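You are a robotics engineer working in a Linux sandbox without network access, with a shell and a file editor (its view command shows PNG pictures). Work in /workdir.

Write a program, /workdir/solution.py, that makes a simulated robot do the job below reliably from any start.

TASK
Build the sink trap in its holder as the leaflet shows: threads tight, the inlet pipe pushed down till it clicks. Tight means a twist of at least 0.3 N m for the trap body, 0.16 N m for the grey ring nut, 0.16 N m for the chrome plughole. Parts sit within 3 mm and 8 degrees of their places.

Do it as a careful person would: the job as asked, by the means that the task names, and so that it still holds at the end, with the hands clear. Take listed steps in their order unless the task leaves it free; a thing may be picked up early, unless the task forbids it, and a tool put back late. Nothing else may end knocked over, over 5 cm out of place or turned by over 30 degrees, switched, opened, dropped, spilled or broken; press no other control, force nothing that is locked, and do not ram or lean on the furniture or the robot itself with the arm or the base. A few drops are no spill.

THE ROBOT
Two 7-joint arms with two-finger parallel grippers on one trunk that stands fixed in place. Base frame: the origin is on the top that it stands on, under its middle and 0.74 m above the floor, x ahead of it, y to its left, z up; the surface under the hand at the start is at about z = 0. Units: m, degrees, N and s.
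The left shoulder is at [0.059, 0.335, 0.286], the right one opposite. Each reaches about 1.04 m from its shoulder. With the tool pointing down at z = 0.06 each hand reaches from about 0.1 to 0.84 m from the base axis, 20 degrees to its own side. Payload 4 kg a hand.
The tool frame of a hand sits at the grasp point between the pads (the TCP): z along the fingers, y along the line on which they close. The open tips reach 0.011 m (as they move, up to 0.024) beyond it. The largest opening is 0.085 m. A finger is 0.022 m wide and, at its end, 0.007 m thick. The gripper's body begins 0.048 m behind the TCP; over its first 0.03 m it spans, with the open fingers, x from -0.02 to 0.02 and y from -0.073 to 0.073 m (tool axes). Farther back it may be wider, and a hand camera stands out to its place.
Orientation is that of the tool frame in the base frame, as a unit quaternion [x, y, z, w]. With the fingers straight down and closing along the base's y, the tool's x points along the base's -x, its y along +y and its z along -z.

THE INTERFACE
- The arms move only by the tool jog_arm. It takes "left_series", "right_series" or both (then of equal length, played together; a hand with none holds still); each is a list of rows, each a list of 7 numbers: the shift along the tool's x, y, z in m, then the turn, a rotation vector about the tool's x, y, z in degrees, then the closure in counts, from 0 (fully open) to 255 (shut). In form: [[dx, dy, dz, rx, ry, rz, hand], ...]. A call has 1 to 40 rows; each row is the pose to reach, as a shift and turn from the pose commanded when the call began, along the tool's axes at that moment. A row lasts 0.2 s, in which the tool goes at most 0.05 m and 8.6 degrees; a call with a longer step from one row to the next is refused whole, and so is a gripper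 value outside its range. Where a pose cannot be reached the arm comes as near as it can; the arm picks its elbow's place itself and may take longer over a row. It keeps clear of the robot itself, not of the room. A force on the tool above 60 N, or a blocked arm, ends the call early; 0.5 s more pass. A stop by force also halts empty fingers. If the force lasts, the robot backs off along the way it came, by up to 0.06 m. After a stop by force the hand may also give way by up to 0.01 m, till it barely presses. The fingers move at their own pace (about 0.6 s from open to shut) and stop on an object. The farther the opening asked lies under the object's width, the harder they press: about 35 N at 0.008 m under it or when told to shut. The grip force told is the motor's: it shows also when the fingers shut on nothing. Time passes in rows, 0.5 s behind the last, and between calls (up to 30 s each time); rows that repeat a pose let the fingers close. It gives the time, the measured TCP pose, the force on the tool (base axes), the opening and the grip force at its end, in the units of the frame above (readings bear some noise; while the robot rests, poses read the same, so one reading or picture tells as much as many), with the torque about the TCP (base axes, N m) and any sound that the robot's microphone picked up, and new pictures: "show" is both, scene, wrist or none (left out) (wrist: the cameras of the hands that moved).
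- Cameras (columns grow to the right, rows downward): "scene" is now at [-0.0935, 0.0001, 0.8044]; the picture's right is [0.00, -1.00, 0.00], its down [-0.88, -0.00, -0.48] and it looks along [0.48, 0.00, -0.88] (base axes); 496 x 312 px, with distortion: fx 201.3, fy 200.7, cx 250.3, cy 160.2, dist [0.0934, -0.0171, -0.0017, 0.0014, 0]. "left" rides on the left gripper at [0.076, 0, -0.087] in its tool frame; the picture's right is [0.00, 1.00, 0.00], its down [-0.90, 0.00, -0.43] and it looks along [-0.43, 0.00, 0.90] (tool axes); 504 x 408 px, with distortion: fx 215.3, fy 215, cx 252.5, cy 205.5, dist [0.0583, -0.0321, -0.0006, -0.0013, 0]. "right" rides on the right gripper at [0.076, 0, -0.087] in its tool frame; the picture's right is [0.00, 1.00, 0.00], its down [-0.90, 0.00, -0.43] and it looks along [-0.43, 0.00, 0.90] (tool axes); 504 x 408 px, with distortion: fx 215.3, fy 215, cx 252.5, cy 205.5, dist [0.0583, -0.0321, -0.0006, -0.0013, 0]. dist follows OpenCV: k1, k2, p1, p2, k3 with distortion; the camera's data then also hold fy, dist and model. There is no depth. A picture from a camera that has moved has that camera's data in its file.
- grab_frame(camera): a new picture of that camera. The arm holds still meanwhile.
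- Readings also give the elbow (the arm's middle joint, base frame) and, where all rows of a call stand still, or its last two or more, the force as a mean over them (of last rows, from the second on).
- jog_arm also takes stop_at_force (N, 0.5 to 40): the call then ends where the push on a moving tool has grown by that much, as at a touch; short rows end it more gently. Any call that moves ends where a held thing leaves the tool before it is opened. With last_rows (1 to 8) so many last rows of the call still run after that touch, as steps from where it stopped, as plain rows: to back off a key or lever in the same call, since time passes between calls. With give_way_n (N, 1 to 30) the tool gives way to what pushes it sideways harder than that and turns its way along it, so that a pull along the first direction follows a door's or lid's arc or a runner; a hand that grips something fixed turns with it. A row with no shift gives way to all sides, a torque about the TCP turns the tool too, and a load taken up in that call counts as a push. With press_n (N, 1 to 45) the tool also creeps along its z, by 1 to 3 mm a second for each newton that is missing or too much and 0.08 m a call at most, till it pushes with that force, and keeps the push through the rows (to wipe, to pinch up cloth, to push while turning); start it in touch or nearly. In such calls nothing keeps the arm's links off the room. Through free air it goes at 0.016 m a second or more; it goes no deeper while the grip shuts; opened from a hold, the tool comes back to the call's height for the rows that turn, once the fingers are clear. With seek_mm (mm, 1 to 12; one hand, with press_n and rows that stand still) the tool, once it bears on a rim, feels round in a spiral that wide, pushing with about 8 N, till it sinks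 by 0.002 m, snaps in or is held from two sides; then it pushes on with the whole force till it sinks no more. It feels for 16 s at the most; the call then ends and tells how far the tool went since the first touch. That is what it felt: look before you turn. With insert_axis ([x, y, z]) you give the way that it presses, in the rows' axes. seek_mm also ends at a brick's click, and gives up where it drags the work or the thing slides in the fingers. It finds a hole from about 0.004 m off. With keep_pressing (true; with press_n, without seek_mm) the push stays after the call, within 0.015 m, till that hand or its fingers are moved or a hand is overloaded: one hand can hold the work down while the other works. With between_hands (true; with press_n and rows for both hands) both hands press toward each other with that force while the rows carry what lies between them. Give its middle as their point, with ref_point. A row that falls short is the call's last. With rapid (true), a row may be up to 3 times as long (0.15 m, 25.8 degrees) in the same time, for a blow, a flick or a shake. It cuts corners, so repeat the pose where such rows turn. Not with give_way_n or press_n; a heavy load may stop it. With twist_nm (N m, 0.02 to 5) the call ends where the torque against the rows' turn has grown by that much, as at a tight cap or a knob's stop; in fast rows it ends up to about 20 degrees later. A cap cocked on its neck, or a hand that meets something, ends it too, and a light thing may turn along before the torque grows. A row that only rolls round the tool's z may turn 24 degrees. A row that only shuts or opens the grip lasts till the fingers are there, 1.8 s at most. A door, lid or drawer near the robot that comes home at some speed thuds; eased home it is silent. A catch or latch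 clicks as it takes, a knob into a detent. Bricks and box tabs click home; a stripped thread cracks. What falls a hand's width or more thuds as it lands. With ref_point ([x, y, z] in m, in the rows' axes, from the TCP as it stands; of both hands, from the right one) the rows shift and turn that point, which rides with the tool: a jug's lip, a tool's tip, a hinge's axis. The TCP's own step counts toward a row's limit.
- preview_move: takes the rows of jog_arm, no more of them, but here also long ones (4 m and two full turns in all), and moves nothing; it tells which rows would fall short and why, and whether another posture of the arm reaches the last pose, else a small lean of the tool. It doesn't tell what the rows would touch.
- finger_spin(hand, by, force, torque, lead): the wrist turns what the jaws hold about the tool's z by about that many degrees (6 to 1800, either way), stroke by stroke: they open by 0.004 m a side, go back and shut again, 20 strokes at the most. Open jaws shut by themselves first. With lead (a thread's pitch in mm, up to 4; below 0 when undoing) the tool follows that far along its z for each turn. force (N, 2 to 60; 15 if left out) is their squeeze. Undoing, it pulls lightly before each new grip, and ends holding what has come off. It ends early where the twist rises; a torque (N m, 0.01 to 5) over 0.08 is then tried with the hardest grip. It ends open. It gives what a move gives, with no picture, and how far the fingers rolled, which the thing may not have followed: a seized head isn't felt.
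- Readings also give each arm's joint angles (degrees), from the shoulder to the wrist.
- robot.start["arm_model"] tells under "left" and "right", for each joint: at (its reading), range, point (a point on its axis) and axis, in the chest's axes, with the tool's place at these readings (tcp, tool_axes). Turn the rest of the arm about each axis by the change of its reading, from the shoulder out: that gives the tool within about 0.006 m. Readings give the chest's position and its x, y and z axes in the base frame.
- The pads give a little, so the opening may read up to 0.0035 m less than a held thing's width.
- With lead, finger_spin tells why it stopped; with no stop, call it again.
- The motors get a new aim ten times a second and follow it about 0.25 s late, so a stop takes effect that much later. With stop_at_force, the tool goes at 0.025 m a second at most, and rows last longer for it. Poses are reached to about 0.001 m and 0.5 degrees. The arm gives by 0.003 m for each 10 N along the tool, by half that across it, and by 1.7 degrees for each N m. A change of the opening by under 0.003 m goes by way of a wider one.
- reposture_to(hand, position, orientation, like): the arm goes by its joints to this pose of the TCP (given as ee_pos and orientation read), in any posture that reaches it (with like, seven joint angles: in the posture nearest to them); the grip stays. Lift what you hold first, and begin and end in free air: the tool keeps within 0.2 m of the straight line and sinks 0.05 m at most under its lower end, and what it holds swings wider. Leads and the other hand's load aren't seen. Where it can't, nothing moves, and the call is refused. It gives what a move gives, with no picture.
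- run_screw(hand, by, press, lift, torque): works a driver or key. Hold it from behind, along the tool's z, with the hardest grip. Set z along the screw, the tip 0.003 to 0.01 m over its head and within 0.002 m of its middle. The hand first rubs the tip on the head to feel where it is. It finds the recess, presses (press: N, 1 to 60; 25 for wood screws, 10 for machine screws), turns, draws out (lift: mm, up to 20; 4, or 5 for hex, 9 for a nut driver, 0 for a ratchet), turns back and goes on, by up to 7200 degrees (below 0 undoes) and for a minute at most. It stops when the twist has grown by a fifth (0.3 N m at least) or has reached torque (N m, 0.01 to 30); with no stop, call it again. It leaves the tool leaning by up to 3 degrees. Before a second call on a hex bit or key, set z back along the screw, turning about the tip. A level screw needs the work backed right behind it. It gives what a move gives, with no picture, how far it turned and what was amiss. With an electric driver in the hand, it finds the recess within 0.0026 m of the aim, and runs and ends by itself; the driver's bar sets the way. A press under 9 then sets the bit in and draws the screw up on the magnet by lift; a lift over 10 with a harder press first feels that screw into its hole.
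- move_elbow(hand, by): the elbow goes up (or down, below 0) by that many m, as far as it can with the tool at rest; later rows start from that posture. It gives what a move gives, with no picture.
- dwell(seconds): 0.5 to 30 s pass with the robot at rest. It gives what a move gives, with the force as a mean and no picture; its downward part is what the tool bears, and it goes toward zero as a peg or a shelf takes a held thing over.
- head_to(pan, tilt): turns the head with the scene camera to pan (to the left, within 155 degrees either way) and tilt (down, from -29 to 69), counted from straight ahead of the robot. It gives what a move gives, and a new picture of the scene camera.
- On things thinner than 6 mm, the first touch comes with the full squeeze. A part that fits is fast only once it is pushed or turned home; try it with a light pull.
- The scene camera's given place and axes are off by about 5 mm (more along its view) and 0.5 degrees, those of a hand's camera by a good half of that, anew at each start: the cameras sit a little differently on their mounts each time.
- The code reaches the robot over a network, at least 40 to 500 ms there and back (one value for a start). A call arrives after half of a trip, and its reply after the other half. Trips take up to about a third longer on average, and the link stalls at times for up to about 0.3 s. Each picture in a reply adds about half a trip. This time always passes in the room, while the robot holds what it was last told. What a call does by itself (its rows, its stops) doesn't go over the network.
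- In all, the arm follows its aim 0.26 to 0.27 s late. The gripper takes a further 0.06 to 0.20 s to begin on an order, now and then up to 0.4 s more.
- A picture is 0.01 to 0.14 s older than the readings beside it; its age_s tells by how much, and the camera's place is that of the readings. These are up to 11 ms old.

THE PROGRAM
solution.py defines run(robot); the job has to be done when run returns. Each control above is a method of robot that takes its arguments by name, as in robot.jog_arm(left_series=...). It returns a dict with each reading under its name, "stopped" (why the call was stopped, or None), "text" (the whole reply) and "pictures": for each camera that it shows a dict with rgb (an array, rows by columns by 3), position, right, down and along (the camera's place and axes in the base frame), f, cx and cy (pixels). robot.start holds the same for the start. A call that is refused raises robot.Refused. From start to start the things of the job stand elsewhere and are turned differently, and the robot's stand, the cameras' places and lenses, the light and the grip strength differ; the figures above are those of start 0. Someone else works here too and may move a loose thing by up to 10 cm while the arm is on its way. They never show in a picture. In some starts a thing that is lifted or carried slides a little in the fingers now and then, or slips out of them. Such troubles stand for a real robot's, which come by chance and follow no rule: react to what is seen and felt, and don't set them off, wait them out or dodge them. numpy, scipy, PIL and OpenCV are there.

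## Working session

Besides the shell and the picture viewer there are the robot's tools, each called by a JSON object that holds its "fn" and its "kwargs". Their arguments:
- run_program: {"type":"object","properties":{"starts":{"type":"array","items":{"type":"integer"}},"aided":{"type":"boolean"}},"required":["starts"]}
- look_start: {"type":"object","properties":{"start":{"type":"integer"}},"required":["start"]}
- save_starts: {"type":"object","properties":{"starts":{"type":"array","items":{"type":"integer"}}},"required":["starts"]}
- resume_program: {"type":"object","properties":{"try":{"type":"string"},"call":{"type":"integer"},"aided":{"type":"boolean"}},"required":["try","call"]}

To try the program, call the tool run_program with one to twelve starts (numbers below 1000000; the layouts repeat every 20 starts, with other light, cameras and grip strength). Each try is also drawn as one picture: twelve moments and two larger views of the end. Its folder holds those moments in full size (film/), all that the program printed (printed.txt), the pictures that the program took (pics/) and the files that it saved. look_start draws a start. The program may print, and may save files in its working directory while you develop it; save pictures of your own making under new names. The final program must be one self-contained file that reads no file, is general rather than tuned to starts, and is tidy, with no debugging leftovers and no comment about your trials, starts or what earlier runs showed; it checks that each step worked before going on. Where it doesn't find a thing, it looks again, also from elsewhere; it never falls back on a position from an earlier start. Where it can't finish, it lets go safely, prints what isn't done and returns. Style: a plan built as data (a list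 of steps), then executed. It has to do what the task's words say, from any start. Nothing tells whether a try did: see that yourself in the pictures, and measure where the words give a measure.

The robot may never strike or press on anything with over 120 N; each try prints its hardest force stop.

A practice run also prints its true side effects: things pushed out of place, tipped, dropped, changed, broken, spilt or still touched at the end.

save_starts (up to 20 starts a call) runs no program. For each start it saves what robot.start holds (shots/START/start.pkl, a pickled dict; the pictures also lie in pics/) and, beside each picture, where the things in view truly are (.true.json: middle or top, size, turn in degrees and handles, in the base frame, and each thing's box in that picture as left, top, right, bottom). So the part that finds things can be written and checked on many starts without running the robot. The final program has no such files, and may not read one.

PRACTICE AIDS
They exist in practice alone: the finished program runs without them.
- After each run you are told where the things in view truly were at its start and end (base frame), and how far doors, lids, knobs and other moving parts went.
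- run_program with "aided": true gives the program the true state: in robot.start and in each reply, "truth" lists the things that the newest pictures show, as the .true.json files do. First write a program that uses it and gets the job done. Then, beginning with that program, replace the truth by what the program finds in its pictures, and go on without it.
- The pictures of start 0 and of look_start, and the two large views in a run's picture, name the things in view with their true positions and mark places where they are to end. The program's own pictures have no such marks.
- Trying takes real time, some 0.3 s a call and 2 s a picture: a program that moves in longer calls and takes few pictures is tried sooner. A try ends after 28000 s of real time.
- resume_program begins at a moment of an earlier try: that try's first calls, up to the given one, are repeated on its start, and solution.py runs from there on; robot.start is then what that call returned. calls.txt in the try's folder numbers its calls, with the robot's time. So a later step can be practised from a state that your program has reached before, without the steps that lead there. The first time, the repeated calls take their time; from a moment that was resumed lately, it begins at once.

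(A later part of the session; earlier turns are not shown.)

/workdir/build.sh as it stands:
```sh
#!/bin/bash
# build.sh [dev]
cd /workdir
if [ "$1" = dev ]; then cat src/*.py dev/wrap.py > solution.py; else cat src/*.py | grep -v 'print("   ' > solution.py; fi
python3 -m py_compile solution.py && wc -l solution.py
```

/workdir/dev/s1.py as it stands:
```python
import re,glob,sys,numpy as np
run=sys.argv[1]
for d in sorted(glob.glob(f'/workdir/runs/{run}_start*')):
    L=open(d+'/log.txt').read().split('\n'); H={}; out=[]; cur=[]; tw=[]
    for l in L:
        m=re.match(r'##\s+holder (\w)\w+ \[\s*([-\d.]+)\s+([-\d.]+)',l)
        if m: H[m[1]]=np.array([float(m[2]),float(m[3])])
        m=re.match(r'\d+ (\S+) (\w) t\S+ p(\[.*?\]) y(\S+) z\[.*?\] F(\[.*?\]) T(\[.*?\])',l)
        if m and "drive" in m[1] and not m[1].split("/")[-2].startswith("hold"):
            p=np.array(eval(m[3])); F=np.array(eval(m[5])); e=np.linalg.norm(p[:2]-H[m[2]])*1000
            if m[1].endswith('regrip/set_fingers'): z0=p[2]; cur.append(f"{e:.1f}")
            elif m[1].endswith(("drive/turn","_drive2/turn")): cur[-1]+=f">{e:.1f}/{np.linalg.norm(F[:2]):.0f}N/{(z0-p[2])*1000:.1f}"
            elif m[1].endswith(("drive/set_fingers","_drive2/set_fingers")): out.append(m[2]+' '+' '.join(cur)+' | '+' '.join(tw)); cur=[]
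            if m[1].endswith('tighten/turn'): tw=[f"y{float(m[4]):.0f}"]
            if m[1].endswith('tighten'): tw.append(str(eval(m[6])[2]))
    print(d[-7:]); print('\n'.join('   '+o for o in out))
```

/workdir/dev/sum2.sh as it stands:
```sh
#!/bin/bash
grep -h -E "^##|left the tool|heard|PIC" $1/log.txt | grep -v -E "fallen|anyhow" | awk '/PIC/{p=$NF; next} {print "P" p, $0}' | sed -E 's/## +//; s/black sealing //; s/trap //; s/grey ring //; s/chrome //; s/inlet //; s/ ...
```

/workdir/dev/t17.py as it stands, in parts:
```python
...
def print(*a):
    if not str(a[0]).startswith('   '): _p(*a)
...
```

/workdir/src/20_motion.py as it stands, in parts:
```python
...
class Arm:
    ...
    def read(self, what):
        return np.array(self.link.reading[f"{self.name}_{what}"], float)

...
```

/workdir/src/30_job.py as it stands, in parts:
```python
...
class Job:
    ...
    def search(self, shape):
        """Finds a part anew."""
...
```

```bash
cd /workdir && for d in runs/042_start*; do echo "== $d"; awk '/done: push in the inlet/{f=1} f' $d/log.txt | grep -E "heard|latch|_first/turn|hardest|tighten/turn" | grep -v regrip | sed -E 's/ z\[[^]]*\]//; s/ J\[[^]]*\]//; s/screw._first.//; s/drive_into_pipe.//; s/ g0.*heard/ heard/; s/ g0.*stopped/ stopped/; s/ g0.*$//; s/p\[[^]]*, ([0-9.]+)\]/z\1/; s/ t[0-9.]+//' | cut -c1-110 | tail -n +5; grep -E "^## stopped|Traceback" $d/log.txt; done
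```

```text
== runs/042_start21
329 turn r z0.1808 y121.7 F[-1.0, -1.4, 5.4] T[-0.09, 0.12, 0.02]
333 turn r z0.181 y-76.4 F[0.2, -0.1, 0.4] T[-0.01, -0.05, -0.01] stopped in row 12 (right hand): the torque g
337 turn r z0.1807 y-38.8 F[0.9, 0.3, 1.2] T[0.05, -0.07, -0.02] stopped in row 4 (right hand): the torque gre
340 turn r z0.1812 y-37.4 F[0.8, -0.8, -0.2] T[-0.04, -0.04, 0.02] stopped in row 3 (right hand): the torque g
358 drive/tighten/turn r z0.1815 y-32.6 F[-1.0, 0.1, -0.4] T[-0.03, 0.03, -0.04] stopped in row 2 (right hand)
== runs/042_start22
311 turn l z0.1793 y27.3 F[1.3, 1.0, 3.7] T[0.01, -0.05, 0.02]
315 turn l z0.1811 y-170.0 F[0.4, -0.2, 0.5] T[-0.01, 0.01, -0.04] stopped in row 12 (left hand): the torque g
318 turn l z0.1813 y-134.6 F[0.5, 0.4, 0.4] T[0.02, -0.03, -0.01] stopped in row 3 (left hand): the torque gre
321 turn l z0.181 y-128.0 F[-0.1, 1.1, -0.2] T[0.05, 0.0, 0.02] stopped in row 2 (left hand): the torque grew 
339 drive/tighten/turn r z0.1805 y-33.4 F[-0.6, 0.0, -0.1] T[-0.02, 0.03, -0.16] stopped in row 2 (right hand)
== runs/042_start23
405 screw/set_in/pick/take/settle/move r z0.0667 y-139.9 F[0.6, -0.7, -1.2] T[0.03, 0.0, 0.04]
406 screw/set_in/pick/take/settle/move r z0.0679 y-139.9 F[-0.4, -0.4, -0.1] T[0.0, -0.01, -0.01]
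407 screw/set_in/pick/take/move r z0.0384 y-139.9 F[0.5, 0.4, -0.2] T[0.0, -0.01, 0.0]
409 screw/set_in/pick/take/settle/move r z0.0374 y-139.9 F[0.1, 0.1, 0.5] T[-0.01, 0.03, -0.03]
410 screw/set_in/pick/take/set_fingers r z0.0377 y-139.9 F[-1.4, 0.7, 1.7] T[-0.02, -0.01, 0.01]
412 screw/set_in/offer/carry/glide r z0.2104 y-139.9 F[0.0, 0.9, -1.6] T[0.03, -0.01, 0.06]
414 screw/set_in/offer/settle/move r z0.2008 y-139.9 F[0.3, 0.1, -0.8] T[0.01, 0.0, -0.03]
415 screw/set_in/offer/seat/<lambda>/lower/move r z0.1883 y-139.9 F[0.9, -0.1, 0.1] T[-0.02, -0.02, 0.02] stop
416 screw/set_in/release/set_fingers r z0.1879 y-140.4 F[-0.3, 0.2, -0.1] T[0.02, 0.03, -0.04]
417 screw/set_in/inspect/rise/move r z0.2242 y-140.4 F[1.2, 0.2, 0.7] T[0.02, 0.0, -0.03]
418 screw/set_in/inspect/move r z0.221 y-96.5 F[0.2, -0.1, -0.3] T[0.0, -0.01, 0.02]
420 screw/set_in/inspect/swing r z0.2211 y163.3 F[0.1, -0.4, 0.6] T[0.03, 0.03, -0.01]
425 turn r z0.1867 y110.5 F[1.0, 0.9, 3.8] T[-0.04, -0.01, -0.01]
429 turn r z0.1853 y110.8 F[-1.4, -0.1, 4.7] T[-0.08, 0.1, 0.03]
434 turn r z0.1825 y110.5 F[-0.5, 0.6, 3.4] T[-0.01, 0.05, 0.04]
438 turn r z0.1829 y110.7 F[-0.3, 1.3, 4.1] T[-0.03, 0.06, 0.0]
442 turn r z0.1811 y110.8 F[-0.7, 1.0, 3.9] T[-0.06, 0.11, 0.02]
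446 turn r z0.1814 y-87.1 F[-0.5, -1.3, 0.0] T[0.02, -0.03, 0.03] stopped in row 12 (right hand): the torque g
449 turn r z0.181 y-46.5 F[0.4, -0.1, 0.8] T[-0.05, 0.05, 0.01] stopped in row 3 (right hand): the torque grew
453 turn r z0.1811 y-49.0 F[0.5, -0.1, 0.6] T[0.07, -0.01, 0.0] stopped in row 3 (right hand): the torque grew
454 set_fingers r z0.181 y-49.0 F[0.2, -0.6, -0.3] T[0.0, 0.0, 0.01]
455 hold_pipe/use/park/travel/rise/move r z0.301 y-48.9 F[0.5, -0.3, -0.4] T[0.0, -0.01, -0.01]
456 hold_pipe/use/park/travel/go/move r z0.359 y-149.8 F[-0.3, 0.0, -0.6] T[0.01, -0.03, -0.01]
457 hold_pipe/use/park/reposture r z0.3598 y-150.0 F[-0.4, -0.2, -0.1] T[0.0, 0.01, 0.0]
458 hold_pipe/travel/go/move l z0.301 y-89.9 F[0.2, -0.4, 0.8] T[0.02, 0.0, -0.05]
459 hold_pipe/settle/move l z0.1438 y-89.9 F[0.6, -0.8, -0.5] T[0.0, 0.0, -0.02]
460 hold_pipe/settle/move l z0.1469 y-90.0 F[0.4, 0.3, -0.5] T[0.0, -0.01, -0.04]
461 hold_pipe/move l z0.1486 y-90.0 F[0.7, -0.4, -0.2] T[-0.01, 0.01, 0.01]
462 hold_pipe/settle/move l z0.1464 y-90.0 F[-0.1, -0.3, -0.6] T[-0.05, -0.02, 0.0]
463 hold_pipe/set_fingers l z0.1465 y-89.9 F[-0.3, 0.6, 0.1] T[0.0, -0.05, 0.0]
464 hold_pipe/slacken l z0.1465 y-88.9 F[0.4, 1.2, 0.5] T[0.02, -0.06, 0.0]
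465 hold_pipe/slacken l z0.1465 y-88.0 F[-0.4, 0.5, 0.4] T[-0.03, -0.02, -0.01]
466 hold_pipe/slacken l z0.1465 y-87.1 F[0.4, -0.3, 2.7] T[0.04, 0.02, -0.01]
467 travel/go/move r z0.3009 y-43.4 F[0.0, 0.0, 0.7] T[-0.01, 0.03, -0.02]
471 drive/tighten/turn r z0.1805 y-43.8 F[0.0, 0.1, -0.6] T[0.06, -0.01, -0.03] stopped in row 2 (right hand):
472 drive/tighten r z0.1802 y-46.9 F[0.3, -1.0, -0.4] T[-0.06, 0.04, 0.53]
473 drive/set_fingers r z0.1804 y-47.8 F[-0.1, -0.2, -0.7] T[-0.02, 0.02, 0.02]
474 set_fingers l z0.1462 y-87.1 F[-0.7, -0.2, -1.1] T[0.0, 0.04, 0.04]
475 move l z0.1475 y-90.1 F[0.2, -0.2, 0.1] T[0.0, -0.02, -0.02]
476 use/park/travel/rise/move r z0.3005 y-47.6 F[-0.1, 0.0, 0.1] T[-0.01, 0.01, -0.01]
477 use/park/travel/go/move r z0.3594 y-150.2 F[0.3, -0.3, 0.3] T[-0.01, 0.0, 0.0]
478 use/park/reposture r z0.3604 y-150.2 F[0.9, 0.0, -0.8] T[-0.01, 0.01, 0.02]
479 move l z0.2994 y-90.2 F[0.8, -0.3, 0.2] T[0.02, 0.0, 0.01]
480 travel/go/move l z0.2986 y173.5 F[-1.2, 0.0, 0.4] T[0.01, 0.04, 0.0]
481 screw/height_left/inspect/move l z0.2162 y173.6 F[-0.3, -0.1, 1.2] T[0.01, 0.02, -0.01]
483 screw/height_left/inspect/swing l z0.2173 y73.7 F[-0.1, 1.1, -0.4] T[-0.04, -0.01, -0.02]
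485 close/set_in/pick/take/approach/travel/rise/move l z0.3021 y73.9 F[-0.3, 0.5, 1.1] T[0.02, -0.01, 0.01]
486 close/set_in/pick/take/approach/travel/go/move l z0.2983 y110.1 F[-0.1, 0.6, 0.1] T[-0.02, 0.01, 0.01]
489 close/set_in/pick/take/move l z0.0731 y110.0 F[-0.1, -0.2, 0.6] T[0.03, 0.06, -0.03]
491 close/set_in/pick/take/settle/move l z0.0733 y110.0 F[1.0, -0.3, -0.7] T[0.0, -0.03, 0.04]
492 close/set_in/pick/take/settle/move l z0.0734 y110.0 F[0.0, 0.4, -0.3] T[0.01, -0.01, -0.01]
493 close/set_in/pick/take/move l z0.0444 y110.0 F[-0.7, 0.7, -0.2] T[-0.02, 0.01, -0.01]
495 close/set_in/pick/take/settle/move l z0.0437 y110.0 F[0.9, -0.4, -0.4] T[0.03, -0.01, 0.0]
496 close/set_in/pick/take/set_fingers l z0.0439 y110.0 F[0.0, -0.6, -0.4] T[0.0, 0.0, -0.03]
498 close/set_in/offer/carry/glide l z0.2288 y120.1 F[0.9, -0.2, 0.2] T[-0.01, 0.01, -0.01]
500 close/set_in/offer/settle/move l z0.2186 y120.1 F[-0.3, 0.4, 0.3] T[0.02, 0.02, -0.02]
501 close/set_in/offer/settle/move l z0.2198 y120.1 F[-0.3, 0.6, 0.0] T[0.01, 0.01, -0.02]
502 close/set_in/offer/settle/move l z0.2198 y120.1 F[0.1, -0.1, 0.3] T[0.03, 0.02, 0.0]
503 close/set_in/offer/seat/<lambda>/lower/move l z0.2055 y120.1 F[0.2, -0.3, 0.5] T[0.01, -0.03, 0.01] stoppe
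504 close/set_in/release/set_fingers l z0.2055 y120.1 F[0.4, 0.4, 0.0] T[0.02, 0.0, -0.03]
505 close/set_in/inspect/rise/move l z0.2342 y120.1 F[0.0, 0.1, 0.3] T[-0.05, 0.0, -0.02]
506 close/set_in/inspect/move l z0.2329 y73.4 F[-0.3, -0.2, 0.3] T[0.02, -0.01, 0.0]
508 close/set_in/inspect/swing l z0.2342 y173.6 F[0.4, 0.4, -0.7] T[0.0, 0.02, 0.01]
510 withdraw/park/travel/rise/move l z0.3013 y173.6 F[0.7, -0.2, -0.3] T[0.0, 0.01, 0.0]
511 withdraw/park/travel/go/move l z0.3575 y150.1 F[-0.2, 0.1, -0.5] T[0.01, -0.01, 0.01]
512 withdraw/park/reposture l z0.3599 y150.1 F[0.1, 0.4, -1.1] T[0.01, 0.01, 0.03]
== runs/042_start24
341 turn r z0.1806 y121.7 F[-0.4, 0.1, 5.9] T[-0.02, 0.04, 0.03]
345 turn r z0.181 y-82.5 F[0.9, -0.1, 0.2] T[0.0, 0.0, 0.03] stopped in row 14 (right hand): the torque grew b
348 turn r z0.1814 y-36.8 F[0.7, 0.7, 0.5] T[-0.03, -0.05, 0.0] stopped in row 3 (right hand): the torque grew
351 turn r z0.1802 y-40.9 F[-0.1, 0.0, 0.6] T[0.04, -0.05, -0.02] stopped in row 4 (right hand): the torque gr
369 drive/tighten/turn r z0.181 y-33.6 F[1.2, -0.4, 0.0] T[-0.07, 0.05, -0.33] stopped in row 2 (right hand): 
== runs/042_start25
390 turn r z0.1815 y110.7 F[-1.1, -0.9, 4.7] T[-0.01, 0.19, 0.05]
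394 turn r z0.1815 y-85.5 F[-1.4, -1.2, -0.2] T[-0.01, -0.04, -0.02] stopped in row 12 (right hand): the torqu
397 turn r z0.1812 y-49.2 F[0.9, -1.0, 0.5] T[-0.03, -0.07, -0.02] stopped in row 3 (right hand): the torque g
401 turn r z0.1812 y-48.6 F[-0.7, -0.1, 0.5] T[0.02, -0.01, 0.04] stopped in row 3 (right hand): the torque gr
420 drive/tighten/turn r z0.1806 y-44.7 F[-0.5, -0.8, 0.1] T[0.06, -0.02, -0.31] stopped in row 2 (right hand)
```

```bash
cd /workdir && ./build.sh dev
```

```text
1654 solution.py
```

{"fn": "run_program", "kwargs": {"starts": [52,53,54,55,56,57,58,59,62,65]}}

```text
start 52: the program ran to its end; ended at 862 s after 381 calls; force stops 0; side effects: none; picture: runs/043_start52/film.png
truly, at the start (base frame, m): trap bottom middle [0.229, 0.085, 0.026], turned 86.0 degrees; black sealing ring middle [0.264, -0.011, 0.012], turned -108.0 degrees; red seal middle [0.349, 0.018, 0.006], turned 160.0 degrees; blue stopper middle [0.408, -0.254, 0.014], turned -86.0 degrees; trap body middle [0.389, 0.151, 0.036], turned 2.0 degrees; grey ring nut middle [0.324, -0.254, 0.009], turned 12.0 degrees; inlet pipe middle [0.235, -0.121, 0.036], turned 102.0 degrees; chrome plughole middle [0.379, -0.409, 0.014], turned 123.0 degrees; trap leaflet middle [0.6, -0.165, 0.133], turned -88.0 degrees; cross handle middle [0.368, 0.44, 0.142], turned -90.0 degrees; brass tap head middle [0.368, 0.44, 0.111], turned -90.0 degrees; red scrap tray middle [0.298, 0.26, 0.009], turned -90.0 degrees; seal rest middle [0.264, -0.011, 0.005], turned -108.0 degrees; tap leaflet middle [0.632, 0.42, 0.133], turned -90.0 degrees
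truly, at the end (base frame, m): trap bottom middle [0.369, -0.13, 0.032], turned 90.0 degrees; blue stopper middle [0.369, -0.13, 0.176], turned -76.0 degrees; trap body middle [0.369, -0.144, 0.085], turned -89.0 degrees; grey ring nut middle [0.369, -0.13, 0.123], turned 27.0 degrees; inlet pipe middle [0.369, -0.13, 0.123], turned 84.0 degrees; chrome plughole middle [0.369, -0.13, 0.157], turned 171.0 degrees; cross handle middle [0.368, 0.44, 0.142], turned -90.0 degrees; dark peg middle [0.258, -0.718, 0.065], turned -90.0 degrees; pale dowel middle [0.258, -0.668, 0.049], turned -90.0 degrees; pale dowel middle [0.208, -0.668, 0.049], turned -90.0 degrees; pale dowel middle [0.158, -0.668, 0.049], turned -90.0 degrees; pale dowel middle [0.208, -0.718, 0.049], turned -90.0 degrees; brass tap head middle [0.368, 0.44, 0.111], turned -90.0 degrees; pale dowel middle [0.158, -0.718, 0.049], turned -90.0 degrees; dowel block middle [0.208, -0.693, 0.013], turned -90.0 degrees; rack foot middle [0.31, -0.785, 0.02], turned -90.0 degrees

start 53: the program ran to its end; ended at 790 s after 394 calls; force stops 0; side effects: none; picture: runs/043_start53/film.png
truly, at the start (base frame, m): trap bottom middle [0.405, 0.128, 0.026], turned -173.0 degrees; black sealing ring middle [0.348, 0.008, 0.012], turned -98.0 degrees; red seal middle [0.423, 0.048, 0.006], turned -180.0 degrees; blue stopper middle [0.199, -0.127, 0.014], turned 176.0 degrees; trap body middle [0.156, 0.053, 0.036], turned 142.0 degrees; grey ring nut middle [0.283, -0.191, 0.009], turned 0.0 degrees; inlet pipe middle [0.358, -0.289, 0.036], turned -71.0 degrees; chrome plughole middle [0.443, -0.1, 0.014], turned 119.0 degrees; trap leaflet middle [0.608, -0.1, 0.133], turned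 -92.0 degrees; seal rest middle [0.348, 0.008, 0.005], turned -98.0 degrees; red scrap tray middle [0.298, 0.26, 0.009], turned -90.0 degrees; cross handle middle [0.368, 0.44, 0.142], turned -90.0 degrees; brass tap head middle [0.368, 0.44, 0.111], turned -90.0 degrees; tap leaflet middle [0.632, 0.42, 0.133], turned -90.0 degrees
truly, at the end (base frame, m): trap bottom middle [0.368, -0.13, 0.032], turned -150.0 degrees; blue stopper middle [0.368, -0.13, 0.176], turned -164.0 degrees; trap body middle [0.368, -0.145, 0.085], turned -90.0 degrees; grey ring nut middle [0.368, -0.13, 0.123], turned 111.0 degrees; inlet pipe middle [0.368, -0.13, 0.123], turned -38.0 degrees; chrome plughole middle [0.368, -0.13, 0.157], turned 101.0 degrees; cross handle middle [0.368, 0.44, 0.142], turned -90.0 degrees; dark peg middle [0.258, -0.718, 0.065], turned -90.0 degrees; pale dowel middle [0.258, -0.668, 0.049], turned -90.0 degrees; pale dowel middle [0.208, -0.668, 0.049], turned -90.0 degrees; pale dowel middle [0.158, -0.668, 0.049], turned -90.0 degrees; pale dowel middle [0.208, -0.718, 0.049], turned -90.0 degrees; brass tap head middle [0.368, 0.44, 0.111], turned -90.0 degrees; pale dowel middle [0.158, -0.718, 0.049], turned -90.0 degrees; dowel block middle [0.208, -0.693, 0.013], turned -90.0 degrees; rack foot middle [0.31, -0.785, 0.02], turned -90.0 degrees

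start 54: the program ran to its end; ended at 927 s after 440 calls; force stops 0; side effects: none; picture: runs/043_start54/film.png
truly, at the start (base frame, m): trap bottom middle [0.357, 0.143, 0.026], turned -109.0 degrees; black sealing ring middle [0.278, 0.033, 0.012], turned -75.0 degrees; red seal middle [0.386, 0.067, 0.006], turned -84.0 degrees; blue stopper middle [0.236, -0.38, 0.014], turned 11.0 degrees; trap body middle [0.418, -0.021, 0.036], turned 4.0 degrees; grey ring nut middle [0.344, -0.2, 0.009], turned -108.0 degrees; inlet pipe middle [0.187, -0.128, 0.036], turned 152.0 degrees; chrome plughole middle [0.187, -0.215, 0.014], turned 155.0 degrees; trap leaflet middle [0.582, -0.08, 0.133], turned -90.0 degrees; seal rest middle [0.278, 0.033, 0.005], turned -75.0 degrees; red scrap tray middle [0.248, 0.31, 0.009], turned -90.0 degrees; cross handle middle [0.318, 0.49, 0.142], turned -90.0 degrees; brass tap head middle [0.318, 0.49, 0.111], turned -90.0 degrees; tap leaflet middle [0.582, 0.47, 0.133], turned -90.0 degrees
truly, at the end (base frame, m): trap bottom middle [0.319, -0.08, 0.032], turned -91.0 degrees; blue stopper middle [0.318, -0.08, 0.176], turned 71.0 degrees; trap body middle [0.319, -0.094, 0.085], turned -90.0 degrees; grey ring nut middle [0.319, -0.08, 0.123], turned -114.0 degrees; inlet pipe middle [0.319, -0.08, 0.123], turned 153.0 degrees; chrome plughole middle [0.319, -0.08, 0.157], turned -162.0 degrees; cross handle middle [0.318, 0.49, 0.142], turned -90.0 degrees; brass tap head middle [0.318, 0.49, 0.111], turned -90.0 degrees; dark peg middle [0.208, -0.668, 0.065], turned -90.0 degrees; pale dowel middle [0.208, -0.618, 0.049], turned -90.0 degrees; pale dowel middle [0.158, -0.618, 0.049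], turned -90.0 degrees; pale dowel middle [0.158, -0.668, 0.049], turned -90.0 degrees; pale dowel middle [0.108, -0.618, 0.049], turned -90.0 degrees; pale dowel middle [0.108, -0.668, 0.049], turned -90.0 degrees; dowel block middle [0.158, -0.643, 0.013], turned -90.0 degrees; rack foot middle [0.26, -0.735, 0.02], turned -90.0 degrees

start 55: the program ran to its end; ended at 924 s after 398 calls; force stops 0; side effects: none; picture: runs/043_start55/film.png
truly, at the start (base frame, m): trap bottom middle [0.418, 0.181, 0.026], turned -158.0 degrees; black sealing ring middle [0.293, 0.131, 0.012], turned -85.0 degrees; red seal middle [0.214, 0.028, 0.006], turned 18.0 degrees; blue stopper middle [0.276, -0.103, 0.014], turned -69.0 degrees; trap body middle [0.382, 0.29, 0.036], turned 174.0 degrees; grey ring nut middle [0.164, 0.151, 0.009], turned 104.0 degrees; inlet pipe middle [0.444, -0.085, 0.036], turned -97.0 degrees; chrome plughole middle [0.064, -0.094, 0.014], turned 28.0 degrees; trap leaflet middle [0.628, 0.019, 0.133], turned -91.0 degrees; red scrap tray middle [0.298, 0.41, 0.009], turned -90.0 degrees; seal rest middle [0.293, 0.131, 0.005], turned -85.0 degrees; cross handle middle [0.368, 0.59, 0.142], turned -90.0 degrees; brass tap head middle [0.368, 0.59, 0.111], turned -90.0 degrees
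truly, at the end (base frame, m): trap bottom middle [0.368, 0.02, 0.032], turned 151.0 degrees; blue stopper middle [0.368, 0.021, 0.176], turned -49.0 degrees; trap body middle [0.369, 0.005, 0.085], turned -89.0 degrees; grey ring nut middle [0.368, 0.02, 0.123], turned 80.0 degrees; inlet pipe middle [0.368, 0.02, 0.123], turned -82.0 degrees; chrome plughole middle [0.368, 0.02, 0.157], turned 75.0 degrees; cross handle middle [0.368, 0.59, 0.142], turned -90.0 degrees; brass tap head middle [0.368, 0.59, 0.111], turned -90.0 degrees; dark peg middle [0.258, -0.568, 0.065], turned -90.0 degrees; pale dowel middle [0.208, -0.568, 0.049], turned -90.0 degrees; pale dowel middle [0.258, -0.518, 0.049], turned -90.0 degrees; pale dowel middle [0.158, -0.568, 0.049], turned -90.0 degrees; pale dowel middle [0.208, -0.518, 0.049], turned -90.0 degrees; pale dowel middle [0.158, -0.518, 0.049], turned -90.0 degrees; rack foot middle [0.31, -0.635, 0.02], turned -90.0 degrees; dowel block middle [0.208, -0.543, 0.013], turned -90.0 degrees

start 56: the program ran to its end; ended at 980 s after 471 calls; force stops 0; side effects: none; picture: runs/043_start56/film.png
truly, at the start (base frame, m): trap bottom middle [0.247, -0.054, 0.026], turned 103.0 degrees; black sealing ring middle [0.281, 0.106, 0.012], turned -95.0 degrees; red seal middle [0.216, 0.248, 0.006], turned -75.0 degrees; blue stopper middle [0.371, -0.158, 0.014], turned -8.0 degrees; trap body middle [0.392, 0.218, 0.036], turned 65.0 degrees; grey ring nut middle [0.451, -0.059, 0.009], turned 140.0 degrees; inlet pipe middle [0.199, -0.252, 0.036], turned -64.0 degrees; chrome plughole middle [0.294, -0.371, 0.014], turned -60.0 degrees; trap leaflet middle [0.622, -0.028, 0.133], turned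 -93.0 degrees; cross handle middle [0.368, 0.54, 0.142], turned -90.0 degrees; brass tap head middle [0.368, 0.54, 0.111], turned -90.0 degrees; red scrap tray middle [0.298, 0.36, 0.009], turned -90.0 degrees; tap leaflet middle [0.631, 0.52, 0.133], turned -90.0 degrees; seal rest middle [0.281, 0.106, 0.005], turned -95.0 degrees
truly, at the end (base frame, m): trap bottom middle [0.368, -0.029, 0.032], turned 91.0 degrees; blue stopper middle [0.368, -0.029, 0.176], turned 11.0 degrees; trap body middle [0.368, -0.044, 0.085], turned -90.0 degrees; grey ring nut middle [0.368, -0.029, 0.123], turned -178.0 degrees; inlet pipe middle [0.368, -0.029, 0.123], turned -22.0 degrees; chrome plughole middle [0.368, -0.029, 0.157], turned -2.0 degrees; cross handle middle [0.368, 0.54, 0.142], turned -90.0 degrees; brass tap head middle [0.368, 0.54, 0.111], turned -90.0 degrees; dark peg middle [0.258, -0.618, 0.065], turned -90.0 degrees; pale dowel middle [0.208, -0.618, 0.049], turned -90.0 degrees; pale dowel middle [0.258, -0.568, 0.049], turned -90.0 degrees; pale dowel middle [0.208, -0.568, 0.049], turned -90.0 degrees; pale dowel middle [0.158, -0.618, 0.049], turned -90.0 degrees; pale dowel middle [0.158, -0.568, 0.049], turned -90.0 degrees; dowel block middle [0.208, -0.593, 0.013], turned -90.0 degrees; rack foot middle [0.31, -0.685, 0.02], turned -90.0 degrees

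start 57: the program ran to its end; ended at 764 s after 403 calls; force stops 0; side effects: none; picture: runs/043_start57/film.png
truly, at the start (base frame, m): trap bottom middle [0.194, -0.201, 0.026], turned -52.0 degrees; black sealing ring middle [0.277, 0.137, 0.012], turned -80.0 degrees; red seal middle [0.323, 0.216, 0.006], turned -11.0 degrees; blue stopper middle [0.364, -0.293, 0.014], turned 3.0 degrees; trap body middle [0.406, 0.097, 0.036], turned -37.0 degrees; grey ring nut middle [0.443, -0.146, 0.009], turned 44.0 degrees; inlet pipe middle [0.246, -0.034, 0.036], turned 175.0 degrees; chrome plughole middle [0.463, -0.264, 0.014], turned 125.0 degrees; trap leaflet middle [0.631, -0.035, 0.133], turned -89.0 degrees; seal rest middle [0.277, 0.137, 0.005], turned -80.0 degrees; red scrap tray middle [0.298, 0.36, 0.009], turned -90.0 degrees; cross handle middle [0.368, 0.54, 0.142], turned -90.0 degrees; brass tap head middle [0.368, 0.54, 0.111], turned -90.0 degrees
truly, at the end (base frame, m): trap bottom middle [0.368, -0.03, 0.032], turned -29.0 degrees; blue stopper middle [0.369, -0.03, 0.176], turned 32.0 degrees; trap body middle [0.369, -0.044, 0.085], turned -88.0 degrees; grey ring nut middle [0.368, -0.03, 0.123], turned 101.0 degrees; inlet pipe middle [0.368, -0.03, 0.123], turned 158.0 degrees; chrome plughole middle [0.368, -0.03, 0.157], turned 162.0 degrees; cross handle middle [0.368, 0.54, 0.142], turned -90.0 degrees; brass tap head middle [0.368, 0.54, 0.111], turned -90.0 degrees; dark peg middle [0.258, -0.618, 0.065], turned -90.0 degrees; pale dowel middle [0.208, -0.618, 0.049], turned -90.0 degrees; pale dowel middle [0.258, -0.568, 0.049], turned -90.0 degrees; pale dowel middle [0.208, -0.568, 0.049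], turned -90.0 degrees; pale dowel middle [0.158, -0.618, 0.049], turned -90.0 degrees; pale dowel middle [0.158, -0.568, 0.049], turned -90.0 degrees; dowel block middle [0.208, -0.593, 0.013], turned -90.0 degrees; rack foot middle [0.31, -0.685, 0.02], turned -90.0 degrees

start 58: the program ran to its end; ended at 901 s after 412 calls; force stops 0; side effects: none; picture: runs/043_start58/film.png
truly, at the start (base frame, m): trap bottom middle [0.425, -0.234, 0.026], turned -14.0 degrees; black sealing ring middle [0.173, -0.018, 0.012], turned -124.0 degrees; red seal middle [0.274, 0.055, 0.006], turned 75.0 degrees; blue stopper middle [0.302, -0.168, 0.014], turned 80.0 degrees; trap body middle [0.331, 0.158, 0.036], turned -152.0 degrees; grey ring nut middle [0.198, -0.279, 0.009], turned 55.0 degrees; inlet pipe middle [0.332, -0.262, 0.036], turned -108.0 degrees; chrome plughole middle [0.449, -0.008, 0.014], turned -78.0 degrees; trap leaflet middle [0.625, -0.059, 0.133], turned -91.0 degrees; seal rest middle [0.173, -0.018, 0.005], turned -124.0 degrees; red scrap tray middle [0.298, 0.31, 0.009], turned -90.0 degrees; dark peg middle [0.258, -0.668, 0.065], turned -90.0 degrees; pale dowel middle [0.208, -0.668, 0.049], turned -90.0 degrees
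truly, at the end (base frame, m): trap bottom middle [0.368, -0.079, 0.032], turned 30.0 degrees; blue stopper middle [0.368, -0.08, 0.176], turned 140.0 degrees; trap body middle [0.368, -0.094, 0.085], turned -90.0 degrees; grey ring nut middle [0.368, -0.079, 0.123], turned 122.0 degrees; inlet pipe middle [0.368, -0.079, 0.123], turned -66.0 degrees; chrome plughole middle [0.368, -0.079, 0.157], turned -59.0 degrees; cross handle middle [0.368, 0.49, 0.142], turned -90.0 degrees; dark peg middle [0.258, -0.668, 0.065], turned -90.0 degrees; pale dowel middle [0.258, -0.618, 0.049], turned -90.0 degrees; brass tap head middle [0.368, 0.49, 0.111], turned -90.0 degrees; pale dowel middle [0.208, -0.618, 0.049], turned -90.0 degrees; pale dowel middle [0.208, -0.668, 0.049], turned -90.0 degrees; pale dowel middle [0.158, -0.618, 0.049], turned -90.0 degrees; pale dowel middle [0.158, -0.668, 0.049], turned -90.0 degrees; dowel block middle [0.208, -0.643, 0.013], turned -90.0 degrees; rack foot middle [0.31, -0.735, 0.02], turned -90.0 degrees

start 59: the program ran to its end; ended at 984 s after 432 calls; force stops 0; side effects: none; picture: runs/043_start59/film.png
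truly, at the start (base frame, m): trap bottom middle [0.411, -0.163, 0.026], turned 13.0 degrees; black sealing ring middle [0.237, 0.072, 0.012], turned -80.0 degrees; red seal middle [0.142, 0.168, 0.006], turned -87.0 degrees; blue stopper middle [0.213, -0.045, 0.014], turned 82.0 degrees; trap body middle [0.362, 0.111, 0.036], turned 43.0 degrees; grey ring nut middle [0.115, 0.008, 0.009], turned 63.0 degrees; inlet pipe middle [0.265, -0.286, 0.036], turned 28.0 degrees; chrome plughole middle [0.195, -0.135, 0.014], turned -52.0 degrees; trap leaflet middle [0.576, -0.029, 0.133], turned -90.0 degrees; seal rest middle [0.237, 0.072, 0.005], turned -80.0 degrees; red scrap tray middle [0.248, 0.31, 0.009], turned -90.0 degrees; cross handle middle [0.318, 0.49, 0.142], turned -90.0 degrees
truly, at the end (base frame, m): trap bottom middle [0.318, -0.08, 0.032], turned 30.0 degrees; blue stopper middle [0.317, -0.08, 0.176], turned 94.0 degrees; trap body middle [0.318, -0.094, 0.085], turned -89.0 degrees; grey ring nut middle [0.318, -0.08, 0.123], turned 46.0 degrees; inlet pipe middle [0.318, -0.08, 0.123], turned 61.0 degrees; chrome plughole middle [0.318, -0.08, 0.157], turned -54.0 degrees; cross handle middle [0.318, 0.49, 0.142], turned -90.0 degrees; brass tap head middle [0.318, 0.49, 0.111], turned -90.0 degrees; dark peg middle [0.208, -0.668, 0.065], turned -90.0 degrees; pale dowel middle [0.208, -0.618, 0.049], turned -90.0 degrees; pale dowel middle [0.158, -0.618, 0.049], turned -90.0 degrees; pale dowel middle [0.158, -0.668, 0.049], turned -90.0 degrees; pale dowel middle [0.108, -0.618, 0.049], turned -90.0 degrees; pale dowel middle [0.108, -0.668, 0.049], turned -90.0 degrees; dowel block middle [0.158, -0.643, 0.013], turned -90.0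 degrees; rack foot middle [0.26, -0.735, 0.02], turned -90.0 degrees

start 62: the program ran to its end; ended at 946 s after 404 calls; force stops 0; side effects: none; picture: runs/043_start62/film.png
truly, at the start (base frame, m): trap bottom middle [0.24, -0.005, 0.026], turned -61.0 degrees; black sealing ring middle [0.307, 0.116, 0.012], turned -113.0 degrees; red seal middle [0.251, 0.25, 0.006], turned 127.0 degrees; blue stopper middle [0.169, -0.222, 0.014], turned -20.0 degrees; trap body middle [0.462, 0.202, 0.036], turned 130.0 degrees; grey ring nut middle [0.437, 0.079, 0.009], turned -72.0 degrees; inlet pipe middle [0.421, -0.195, 0.036], turned 72.0 degrees; chrome plughole middle [0.306, -0.138, 0.014], turned 151.0 degrees; seal rest middle [0.307, 0.116, 0.005], turned -113.0 degrees; red scrap tray middle [0.298, 0.36, 0.009], turned -90.0 degrees; trap leaflet middle [0.631, -0.044, 0.133], turned -90.0 degrees; cross handle middle [0.368, 0.54, 0.142], turned -90.0 degrees; brass tap head middle [0.368, 0.54, 0.111], turned -90.0 degrees; tap leaflet middle [0.631, 0.52, 0.133], turned -90.0 degrees
truly, at the end (base frame, m): trap bottom middle [0.368, -0.03, 0.032], turned -29.0 degrees; blue stopper middle [0.368, -0.03, 0.176], turned -10.0 degrees; trap body middle [0.369, -0.044, 0.085], turned -86.0 degrees; grey ring nut middle [0.368, -0.03, 0.123], turned -28.0 degrees; inlet pipe middle [0.368, -0.03, 0.123], turned 96.0 degrees; chrome plughole middle [0.368, -0.03, 0.157], turned -125.0 degrees; cross handle middle [0.368, 0.54, 0.142], turned -90.0 degrees; brass tap head middle [0.368, 0.54, 0.111], turned -90.0 degrees; dark peg middle [0.258, -0.618, 0.065], turned -90.0 degrees; pale dowel middle [0.208, -0.618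, 0.049], turned -90.0 degrees; pale dowel middle [0.258, -0.568, 0.049], turned -90.0 degrees; pale dowel middle [0.208, -0.568, 0.049], turned -90.0 degrees; pale dowel middle [0.158, -0.618, 0.049], turned -90.0 degrees; pale dowel middle [0.158, -0.568, 0.049], turned -90.0 degrees; dowel block middle [0.208, -0.593, 0.013], turned -90.0 degrees; rack foot middle [0.31, -0.685, 0.02], turned -90.0 degrees

start 65: the program ran to its end; ended at 864 s after 428 calls; force stops 0; side effects: none; picture: runs/043_start65/film.png
truly, at the start (base frame, m): trap bottom middle [0.231, -0.194, 0.026], turned 131.0 degrees; black sealing ring middle [0.333, 0.064, 0.012], turned -57.0 degrees; red seal middle [0.18, -0.027, 0.006], turned -55.0 degrees; blue stopper middle [0.388, -0.328, 0.014], turned 23.0 degrees; trap body middle [0.455, 0.193, 0.036], turned -77.0 degrees; grey ring nut middle [0.472, -0.053, 0.009], turned 127.0 degrees; inlet pipe middle [0.383, -0.212, 0.036], turned -19.0 degrees; chrome plughole middle [0.349, -0.456, 0.014], turned -111.0 degrees; trap leaflet middle [0.632, -0.14, 0.133], turned -91.0 degrees; seal rest middle [0.333, 0.064, 0.005], turned -57.0 degrees; tap leaflet middle [0.632, 0.42, 0.133], turned -90.0 degrees; cross handle middle [0.368, 0.44, 0.142], turned -90.0 degrees
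truly, at the end (base frame, m): trap bottom middle [0.368, -0.13, 0.032], turned 153.0 degrees; blue stopper middle [0.368, -0.13, 0.176], turned 53.0 degrees; trap body middle [0.369, -0.144, 0.085], turned -88.0 degrees; grey ring nut middle [0.368, -0.13, 0.123], turned 149.0 degrees; inlet pipe middle [0.368, -0.13, 0.123], turned -23.0 degrees; chrome plughole middle [0.368, -0.13, 0.157], turned -49.0 degrees; cross handle middle [0.368, 0.44, 0.142], turned -90.0 degrees; dark peg middle [0.258, -0.718, 0.065], turned -90.0 degrees; pale dowel middle [0.258, -0.668, 0.049], turned -90.0 degrees; pale dowel middle [0.208, -0.668, 0.049], turned -90.0 degrees; pale dowel middle [0.158, -0.668, 0.049], turned -90.0 degrees; pale dowel middle [0.208, -0.718, 0.049], turned -90.0 degrees; brass tap head middle [0.368, 0.44, 0.111], turned -90.0 degrees; pale dowel middle [0.158, -0.718, 0.049], turned -90.0 degrees; dowel block middle [0.208, -0.693, 0.013], turned -90.0 degrees; rack foot middle [0.31, -0.785, 0.02], turned -90.0 degrees
```

```bash
cd /workdir; for d in runs/043_start*; do echo "== $(basename $d): $(grep -c '^## done' $d/log.txt) steps; printed: $(cat $d/printed.txt | wc -l) lines"; python3 - $d/log.txt <<'EOF'
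import sys,re
L=open(sys.argv[1]).read().split('\n'); ev=[]; tw=None
for i,l in enumerate(L):
    if re.match(r'##\s+twist',l): tw=l.split()[-1]
    if l.startswith('## done: screw'): ev.append(f"T{tw}")
    m=re.search(r'heard: ([a-z, ]+)',l)
    if m: ev.append('heard:'+m[1].strip())
    if 'left the tool' in l: ev.append('LEFT')
    if 'hardest' in l or 'leant' in l: ev.append('LEAN')
    if 'out of reach' in l: ev.append('REACH')
    m=re.match(r'##\s+(dropped|aside|search) (.*?)( \[|$)',l)
    if m: ev.append(m[1]+':'+m[2].split()[-1])
    if 'SLID' in l: ev.append('slid:'+l.split('[')[0].split()[-1])
    m=re.match(r'##\s+seat (.*) ([1-3]) (\S+)$',l)
    if m: ev.append(f"seat{m[2]}:{m[1].split()[-1]}")
print('  ',' '.join(ev))
EOF
done
```

```text
== 043_start52: 10 steps; printed: 0 lines
   T0.51 T0.33 heard:snap T0.29 seat1:stopper
== 043_start53: 10 steps; printed: 0 lines
   T0.54 T0.34 heard:snap search:plughole T0.48
== 043_start54: 10 steps; printed: 0 lines
   seat1:bottom seat1:ring T0.49 T0.31 heard:snap aside:plughole search:plughole T0.51 aside:stopper search:stopper
== 043_start55: 10 steps; printed: 0 lines
   seat1:ring T0.57 seat1:seal seat2:seal search:nut T0.37 heard:snap T0.32
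== 043_start56: 10 steps; printed: 0 lines
   seat1:bottom seat2:bottom seat3:bottom seat1:ring T0.53 aside:seal search:seal T0.55 aside:pipe search:pipe heard:snap aside:plughole search:plughole T0.31
== 043_start57: 10 steps; printed: 0 lines
   seat1:bottom seat1:ring T0.49 T0.31 heard:snap T0.29
== 043_start58: 10 steps; printed: 0 lines
   T0.53 aside:nut search:nut T0.33 heard:snap T0.31
== 043_start59: 10 steps; printed: 0 lines
   slid:body T0.5 heard:thud LEFT dropped:seal search:seal seat1:seal T0.32 aside:pipe search:pipe heard:snap T0.33
== 043_start62: 10 steps; printed: 0 lines
   T0.51 T0.43 heard:snap T0.32 aside:stopper search:stopper seat1:stopper
== 043_start65: 10 steps; printed: 0 lines
   aside:pipe T0.53 search:seal slid:nut T0.35 search:pipe heard:snap T0.29
```

View /workdir/runs/043_start56/film.png

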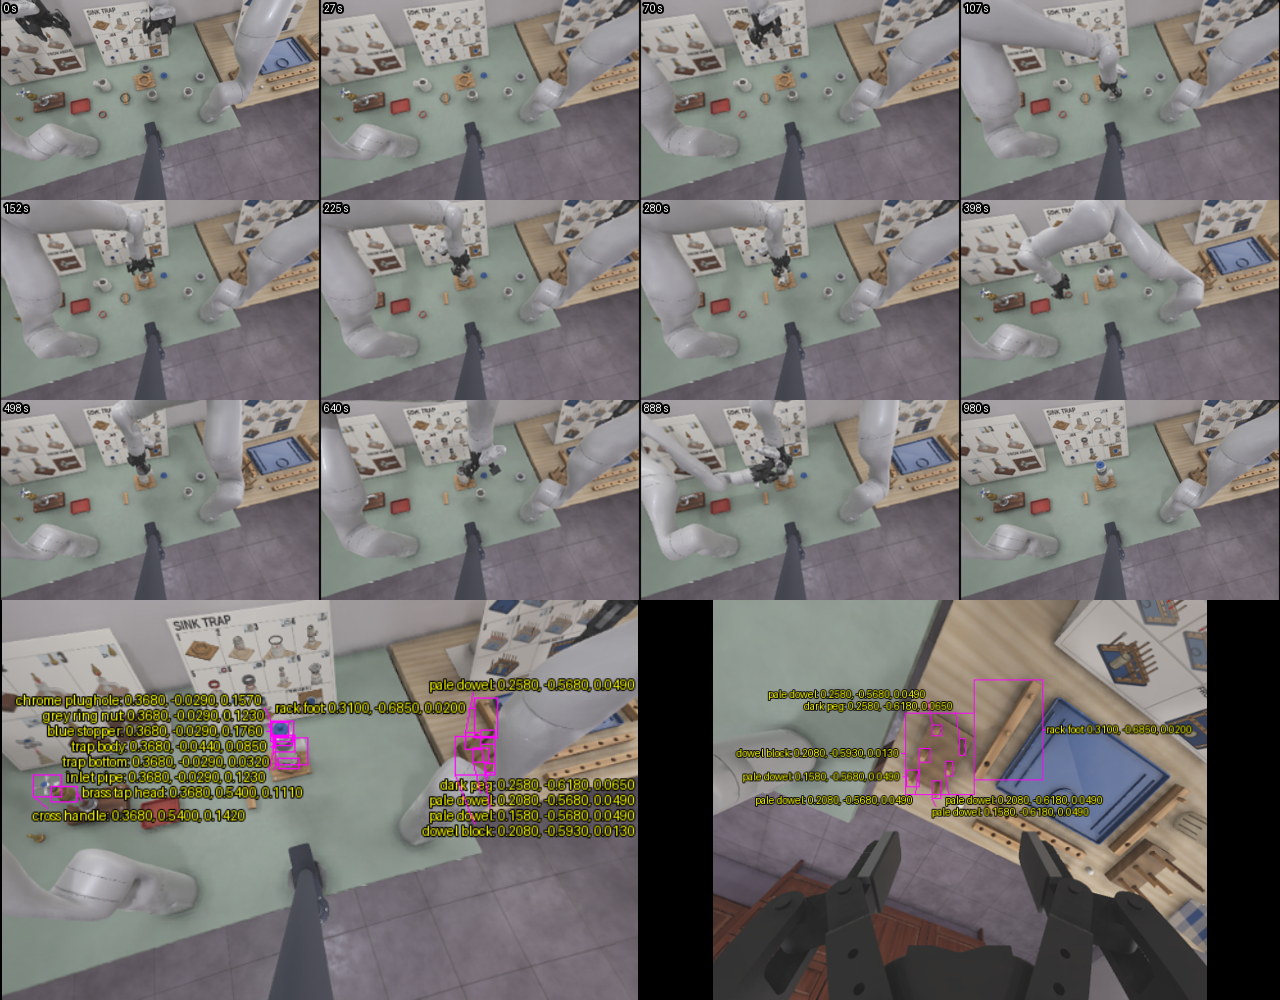

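```bash
cd /workdir && python3 dev/s1.py 043 | sed -E 's/^   (\w) .*\| /   \1 /' | awk '/^start/{printf "\n%s",$0; next}{n=NF; printf "  ||%s %s %d steps:",$1,$2,n-2; for(i=(n-4>3?n-4:3);i<=n;i++) printf " %s",$i}'; echo; grep -n -E "seat|seen trap bottom|inhand trap bottom|holder" runs/043_start56/log.txt | head -24 | sed -E 's/ J\[[^]]*\]//' | cut -c1-230
```

```text
start52  ||l y-163 6 steps: 0.29 0.34 0.4 0.43 0.51  ||r y-75 7 steps: 0.23 0.2 0.26 0.27 0.33  ||r y-74 7 steps: 0.21 0.25 0.27 0.28 0.29
start53  ||r y-80 9 steps: 0.35 0.38 0.44 0.47 0.54  ||l y-166 9 steps: 0.28 0.28 0.28 0.3 0.34  ||r y-93 10 steps: 0.28 0.23 0.26 0.26 0.48
start54  ||l y-165 6 steps: 0.28 0.41 0.36 0.44 0.49  ||l y-165 8 steps: 0.26 0.27 0.27 0.28 0.31  ||r y-63 11 steps: 0.23 0.28 0.28 0.23 0.51
start55  ||l y-152 7 steps: 0.34 0.43 0.47 0.47 0.57  ||r y-60 8 steps: 0.23 0.23 0.3 0.28 0.37  ||r y-58 7 steps: 0.2 0.12 0.23 0.22 0.32
start56  ||l y-157 7 steps: 0.37 0.42 0.44 0.44 0.53  ||r y-65 9 steps: 0.3 0.27 0.3 0.29 0.55  ||r y-61 7 steps: 0.16 0.23 0.28 0.27 0.31
start57  ||l y-157 6 steps: 0.27 0.35 0.41 0.42 0.49  ||r y-64 7 steps: 0.22 0.24 0.24 0.3 0.31  ||r y-66 7 steps: 0.25 0.2 0.26 0.28 0.29
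start58  ||r y-73 11 steps: 0.3 0.19 0.42 0.48 0.53  ||l y-162 6 steps: 0.19 0.2 0.26 0.28 0.33  ||r y-79 6 steps: 0.2 0.23 0.21 0.26 0.31
start59  ||l y-167 7 steps: 0.36 0.41 0.44 0.48 0.5  ||r y-65 9 steps: 0.26 0.26 0.27 0.26 0.32  ||r y-64 7 steps: 0.21 0.2 0.26 0.22 0.33
start62  ||l y-158 5 steps: 0.25 0.27 0.35 0.41 0.51  ||l y-158 10 steps: 0.27 0.27 0.27 0.3 0.43  ||r y-62 8 steps: 0.2 0.28 0.26 0.24 0.32
start65  ||l y-165 7 steps: 0.36 0.43 0.41 0.45 0.53  ||r y-74 8 steps: 0.24 0.22 0.27 0.3 0.35  ||r y-73 7 steps: 0.22 0.18 0.2 0.24 0.29
20:20 survey/measure_holder/travel/go/move r t39.4 p[0.4076, -0.0613, 0.2998] y-35.4 z[-0.2  0.1] F[0.8, -0.3, -0.6] T[-0.03, -0.02, 0.02] g0.085/0.0 
21:21 survey/measure_holder/move r t40.8 p[0.407, -0.0638, 0.2001] y-35.5 z[-0.1 -0.1] F[-0.6, 0.5, 0.2] T[0.0, 0.03, -0.02] g0.085/0.0 
22:22 survey/measure_holder/look PIC 6
23:23 survey/measure_holder/move r t42.4 p[0.3825, -0.0438, 0.1196] y-35.5 z[-0.1 -0.1] F[-0.1, -0.2, -0.3] T[0.03, -0.05, 0.02] g0.085/0.1 
24:24 survey/measure_holder/look PIC 7
25:25 survey/measure_holder/move r t46.3 p[0.3521, -0.0456, 0.1194] y-135.4 z[-0.1 -0. ] F[0.6, 0.9, -1.1] T[0.01, 0.01, -0.02] g0.085/0.1 
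26:26 survey/measure_holder/look PIC 8
27:27 survey/measure_holder/move r t48.0 p[0.3681, -0.0332, 0.2011] y-135.4 z[-0.   0.1] F[-0.3, 0.7, -0.3] T[-0.02, -0.01, 0.01] g0.085/0.1 
28:28 survey/measure_holder/look PIC 9
29:29 survey/measure_holder/move r t51.8 p[0.3369, 0.0097, 0.1985] y124.6 z[ 0. -0.] F[0.2, 0.4, -0.1] T[0.0, -0.01, -0.01] g0.085/0.0 
30:30 survey/measure_holder/look PIC 10
31:31 survey/measure_holder/move r t53.4 p[0.3537, -0.0156, 0.1184] y124.6 z[-0.1  0.1] F[-0.4, 0.1, -0.2] T[0.01, 0.02, 0.0] g0.085/0.1 
32:32 survey/measure_holder/look PIC 11
33:##    holder right [ 0.3681 -0.0295  0.    ] 0.1 0.99
34:33 survey/measure_holder/use/park/travel/rise/move r t56.2 p[0.3536, -0.0146, 0.2996] y124.6 z[0.1 0.1] F[0.9, -0.4, 0.2] T[0.0, 0.02, 0.01] g0.085/0.2 
35:34 survey/measure_holder/use/park/travel/go/move r t61.6 p[0.2481, -0.6199, 0.3629] y-150.2 z[0.3 0.1] F[-0.7, 0.3, -0.1] T[0.01, 0.0, 0.01] g0.085/0.2 
36:35 survey/measure_holder/use/park/reposture r t63.7 p[0.2497, -0.6198, 0.3602] y-150.2 z[0.3 0.1] F[-0.3, 0.3, -0.5] T[-0.01, 0.02, 0.0] g0.085/0.0 
37:36 survey/measure_holder/travel/go/move l t69.5 p[0.4082, -0.0073, 0.2989] y29.9 z[-0.4  0. ] F[-0.2, -0.1, -0.4] T[-0.04, -0.04, 0.02] g0.0854/0.1 
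38:37 survey/measure_holder/move l t70.9 p[0.4091, -0.0076, 0.1994] y30.0 z[-0.   0.1] F[0.8, 1.0, -0.6] T[0.0, -0.03, 0.02] g0.0854/0.0 
39:38 survey/measure_holder/look PIC 12
40:39 survey/measure_holder/move l t72.5 p[0.3842, -0.0227, 0.1215] y30.0 z[0. 0.] F[-0.8, 0.0, 0.2] T[0.02, 0.03, -0.02] g0.0854/0.0 
41:40 survey/measure_holder/look PIC 13
42:41 survey/measure_holder/move l t76.4 p[0.3522, -0.0167, 0.1188] y129.7 z[-0.1  0. ] F[0.7, 0.5, -0.4] T[0.01, 0.0, 0.01] g0.0854/0.1 
43:42 survey/measure_holder/look PIC 14
```

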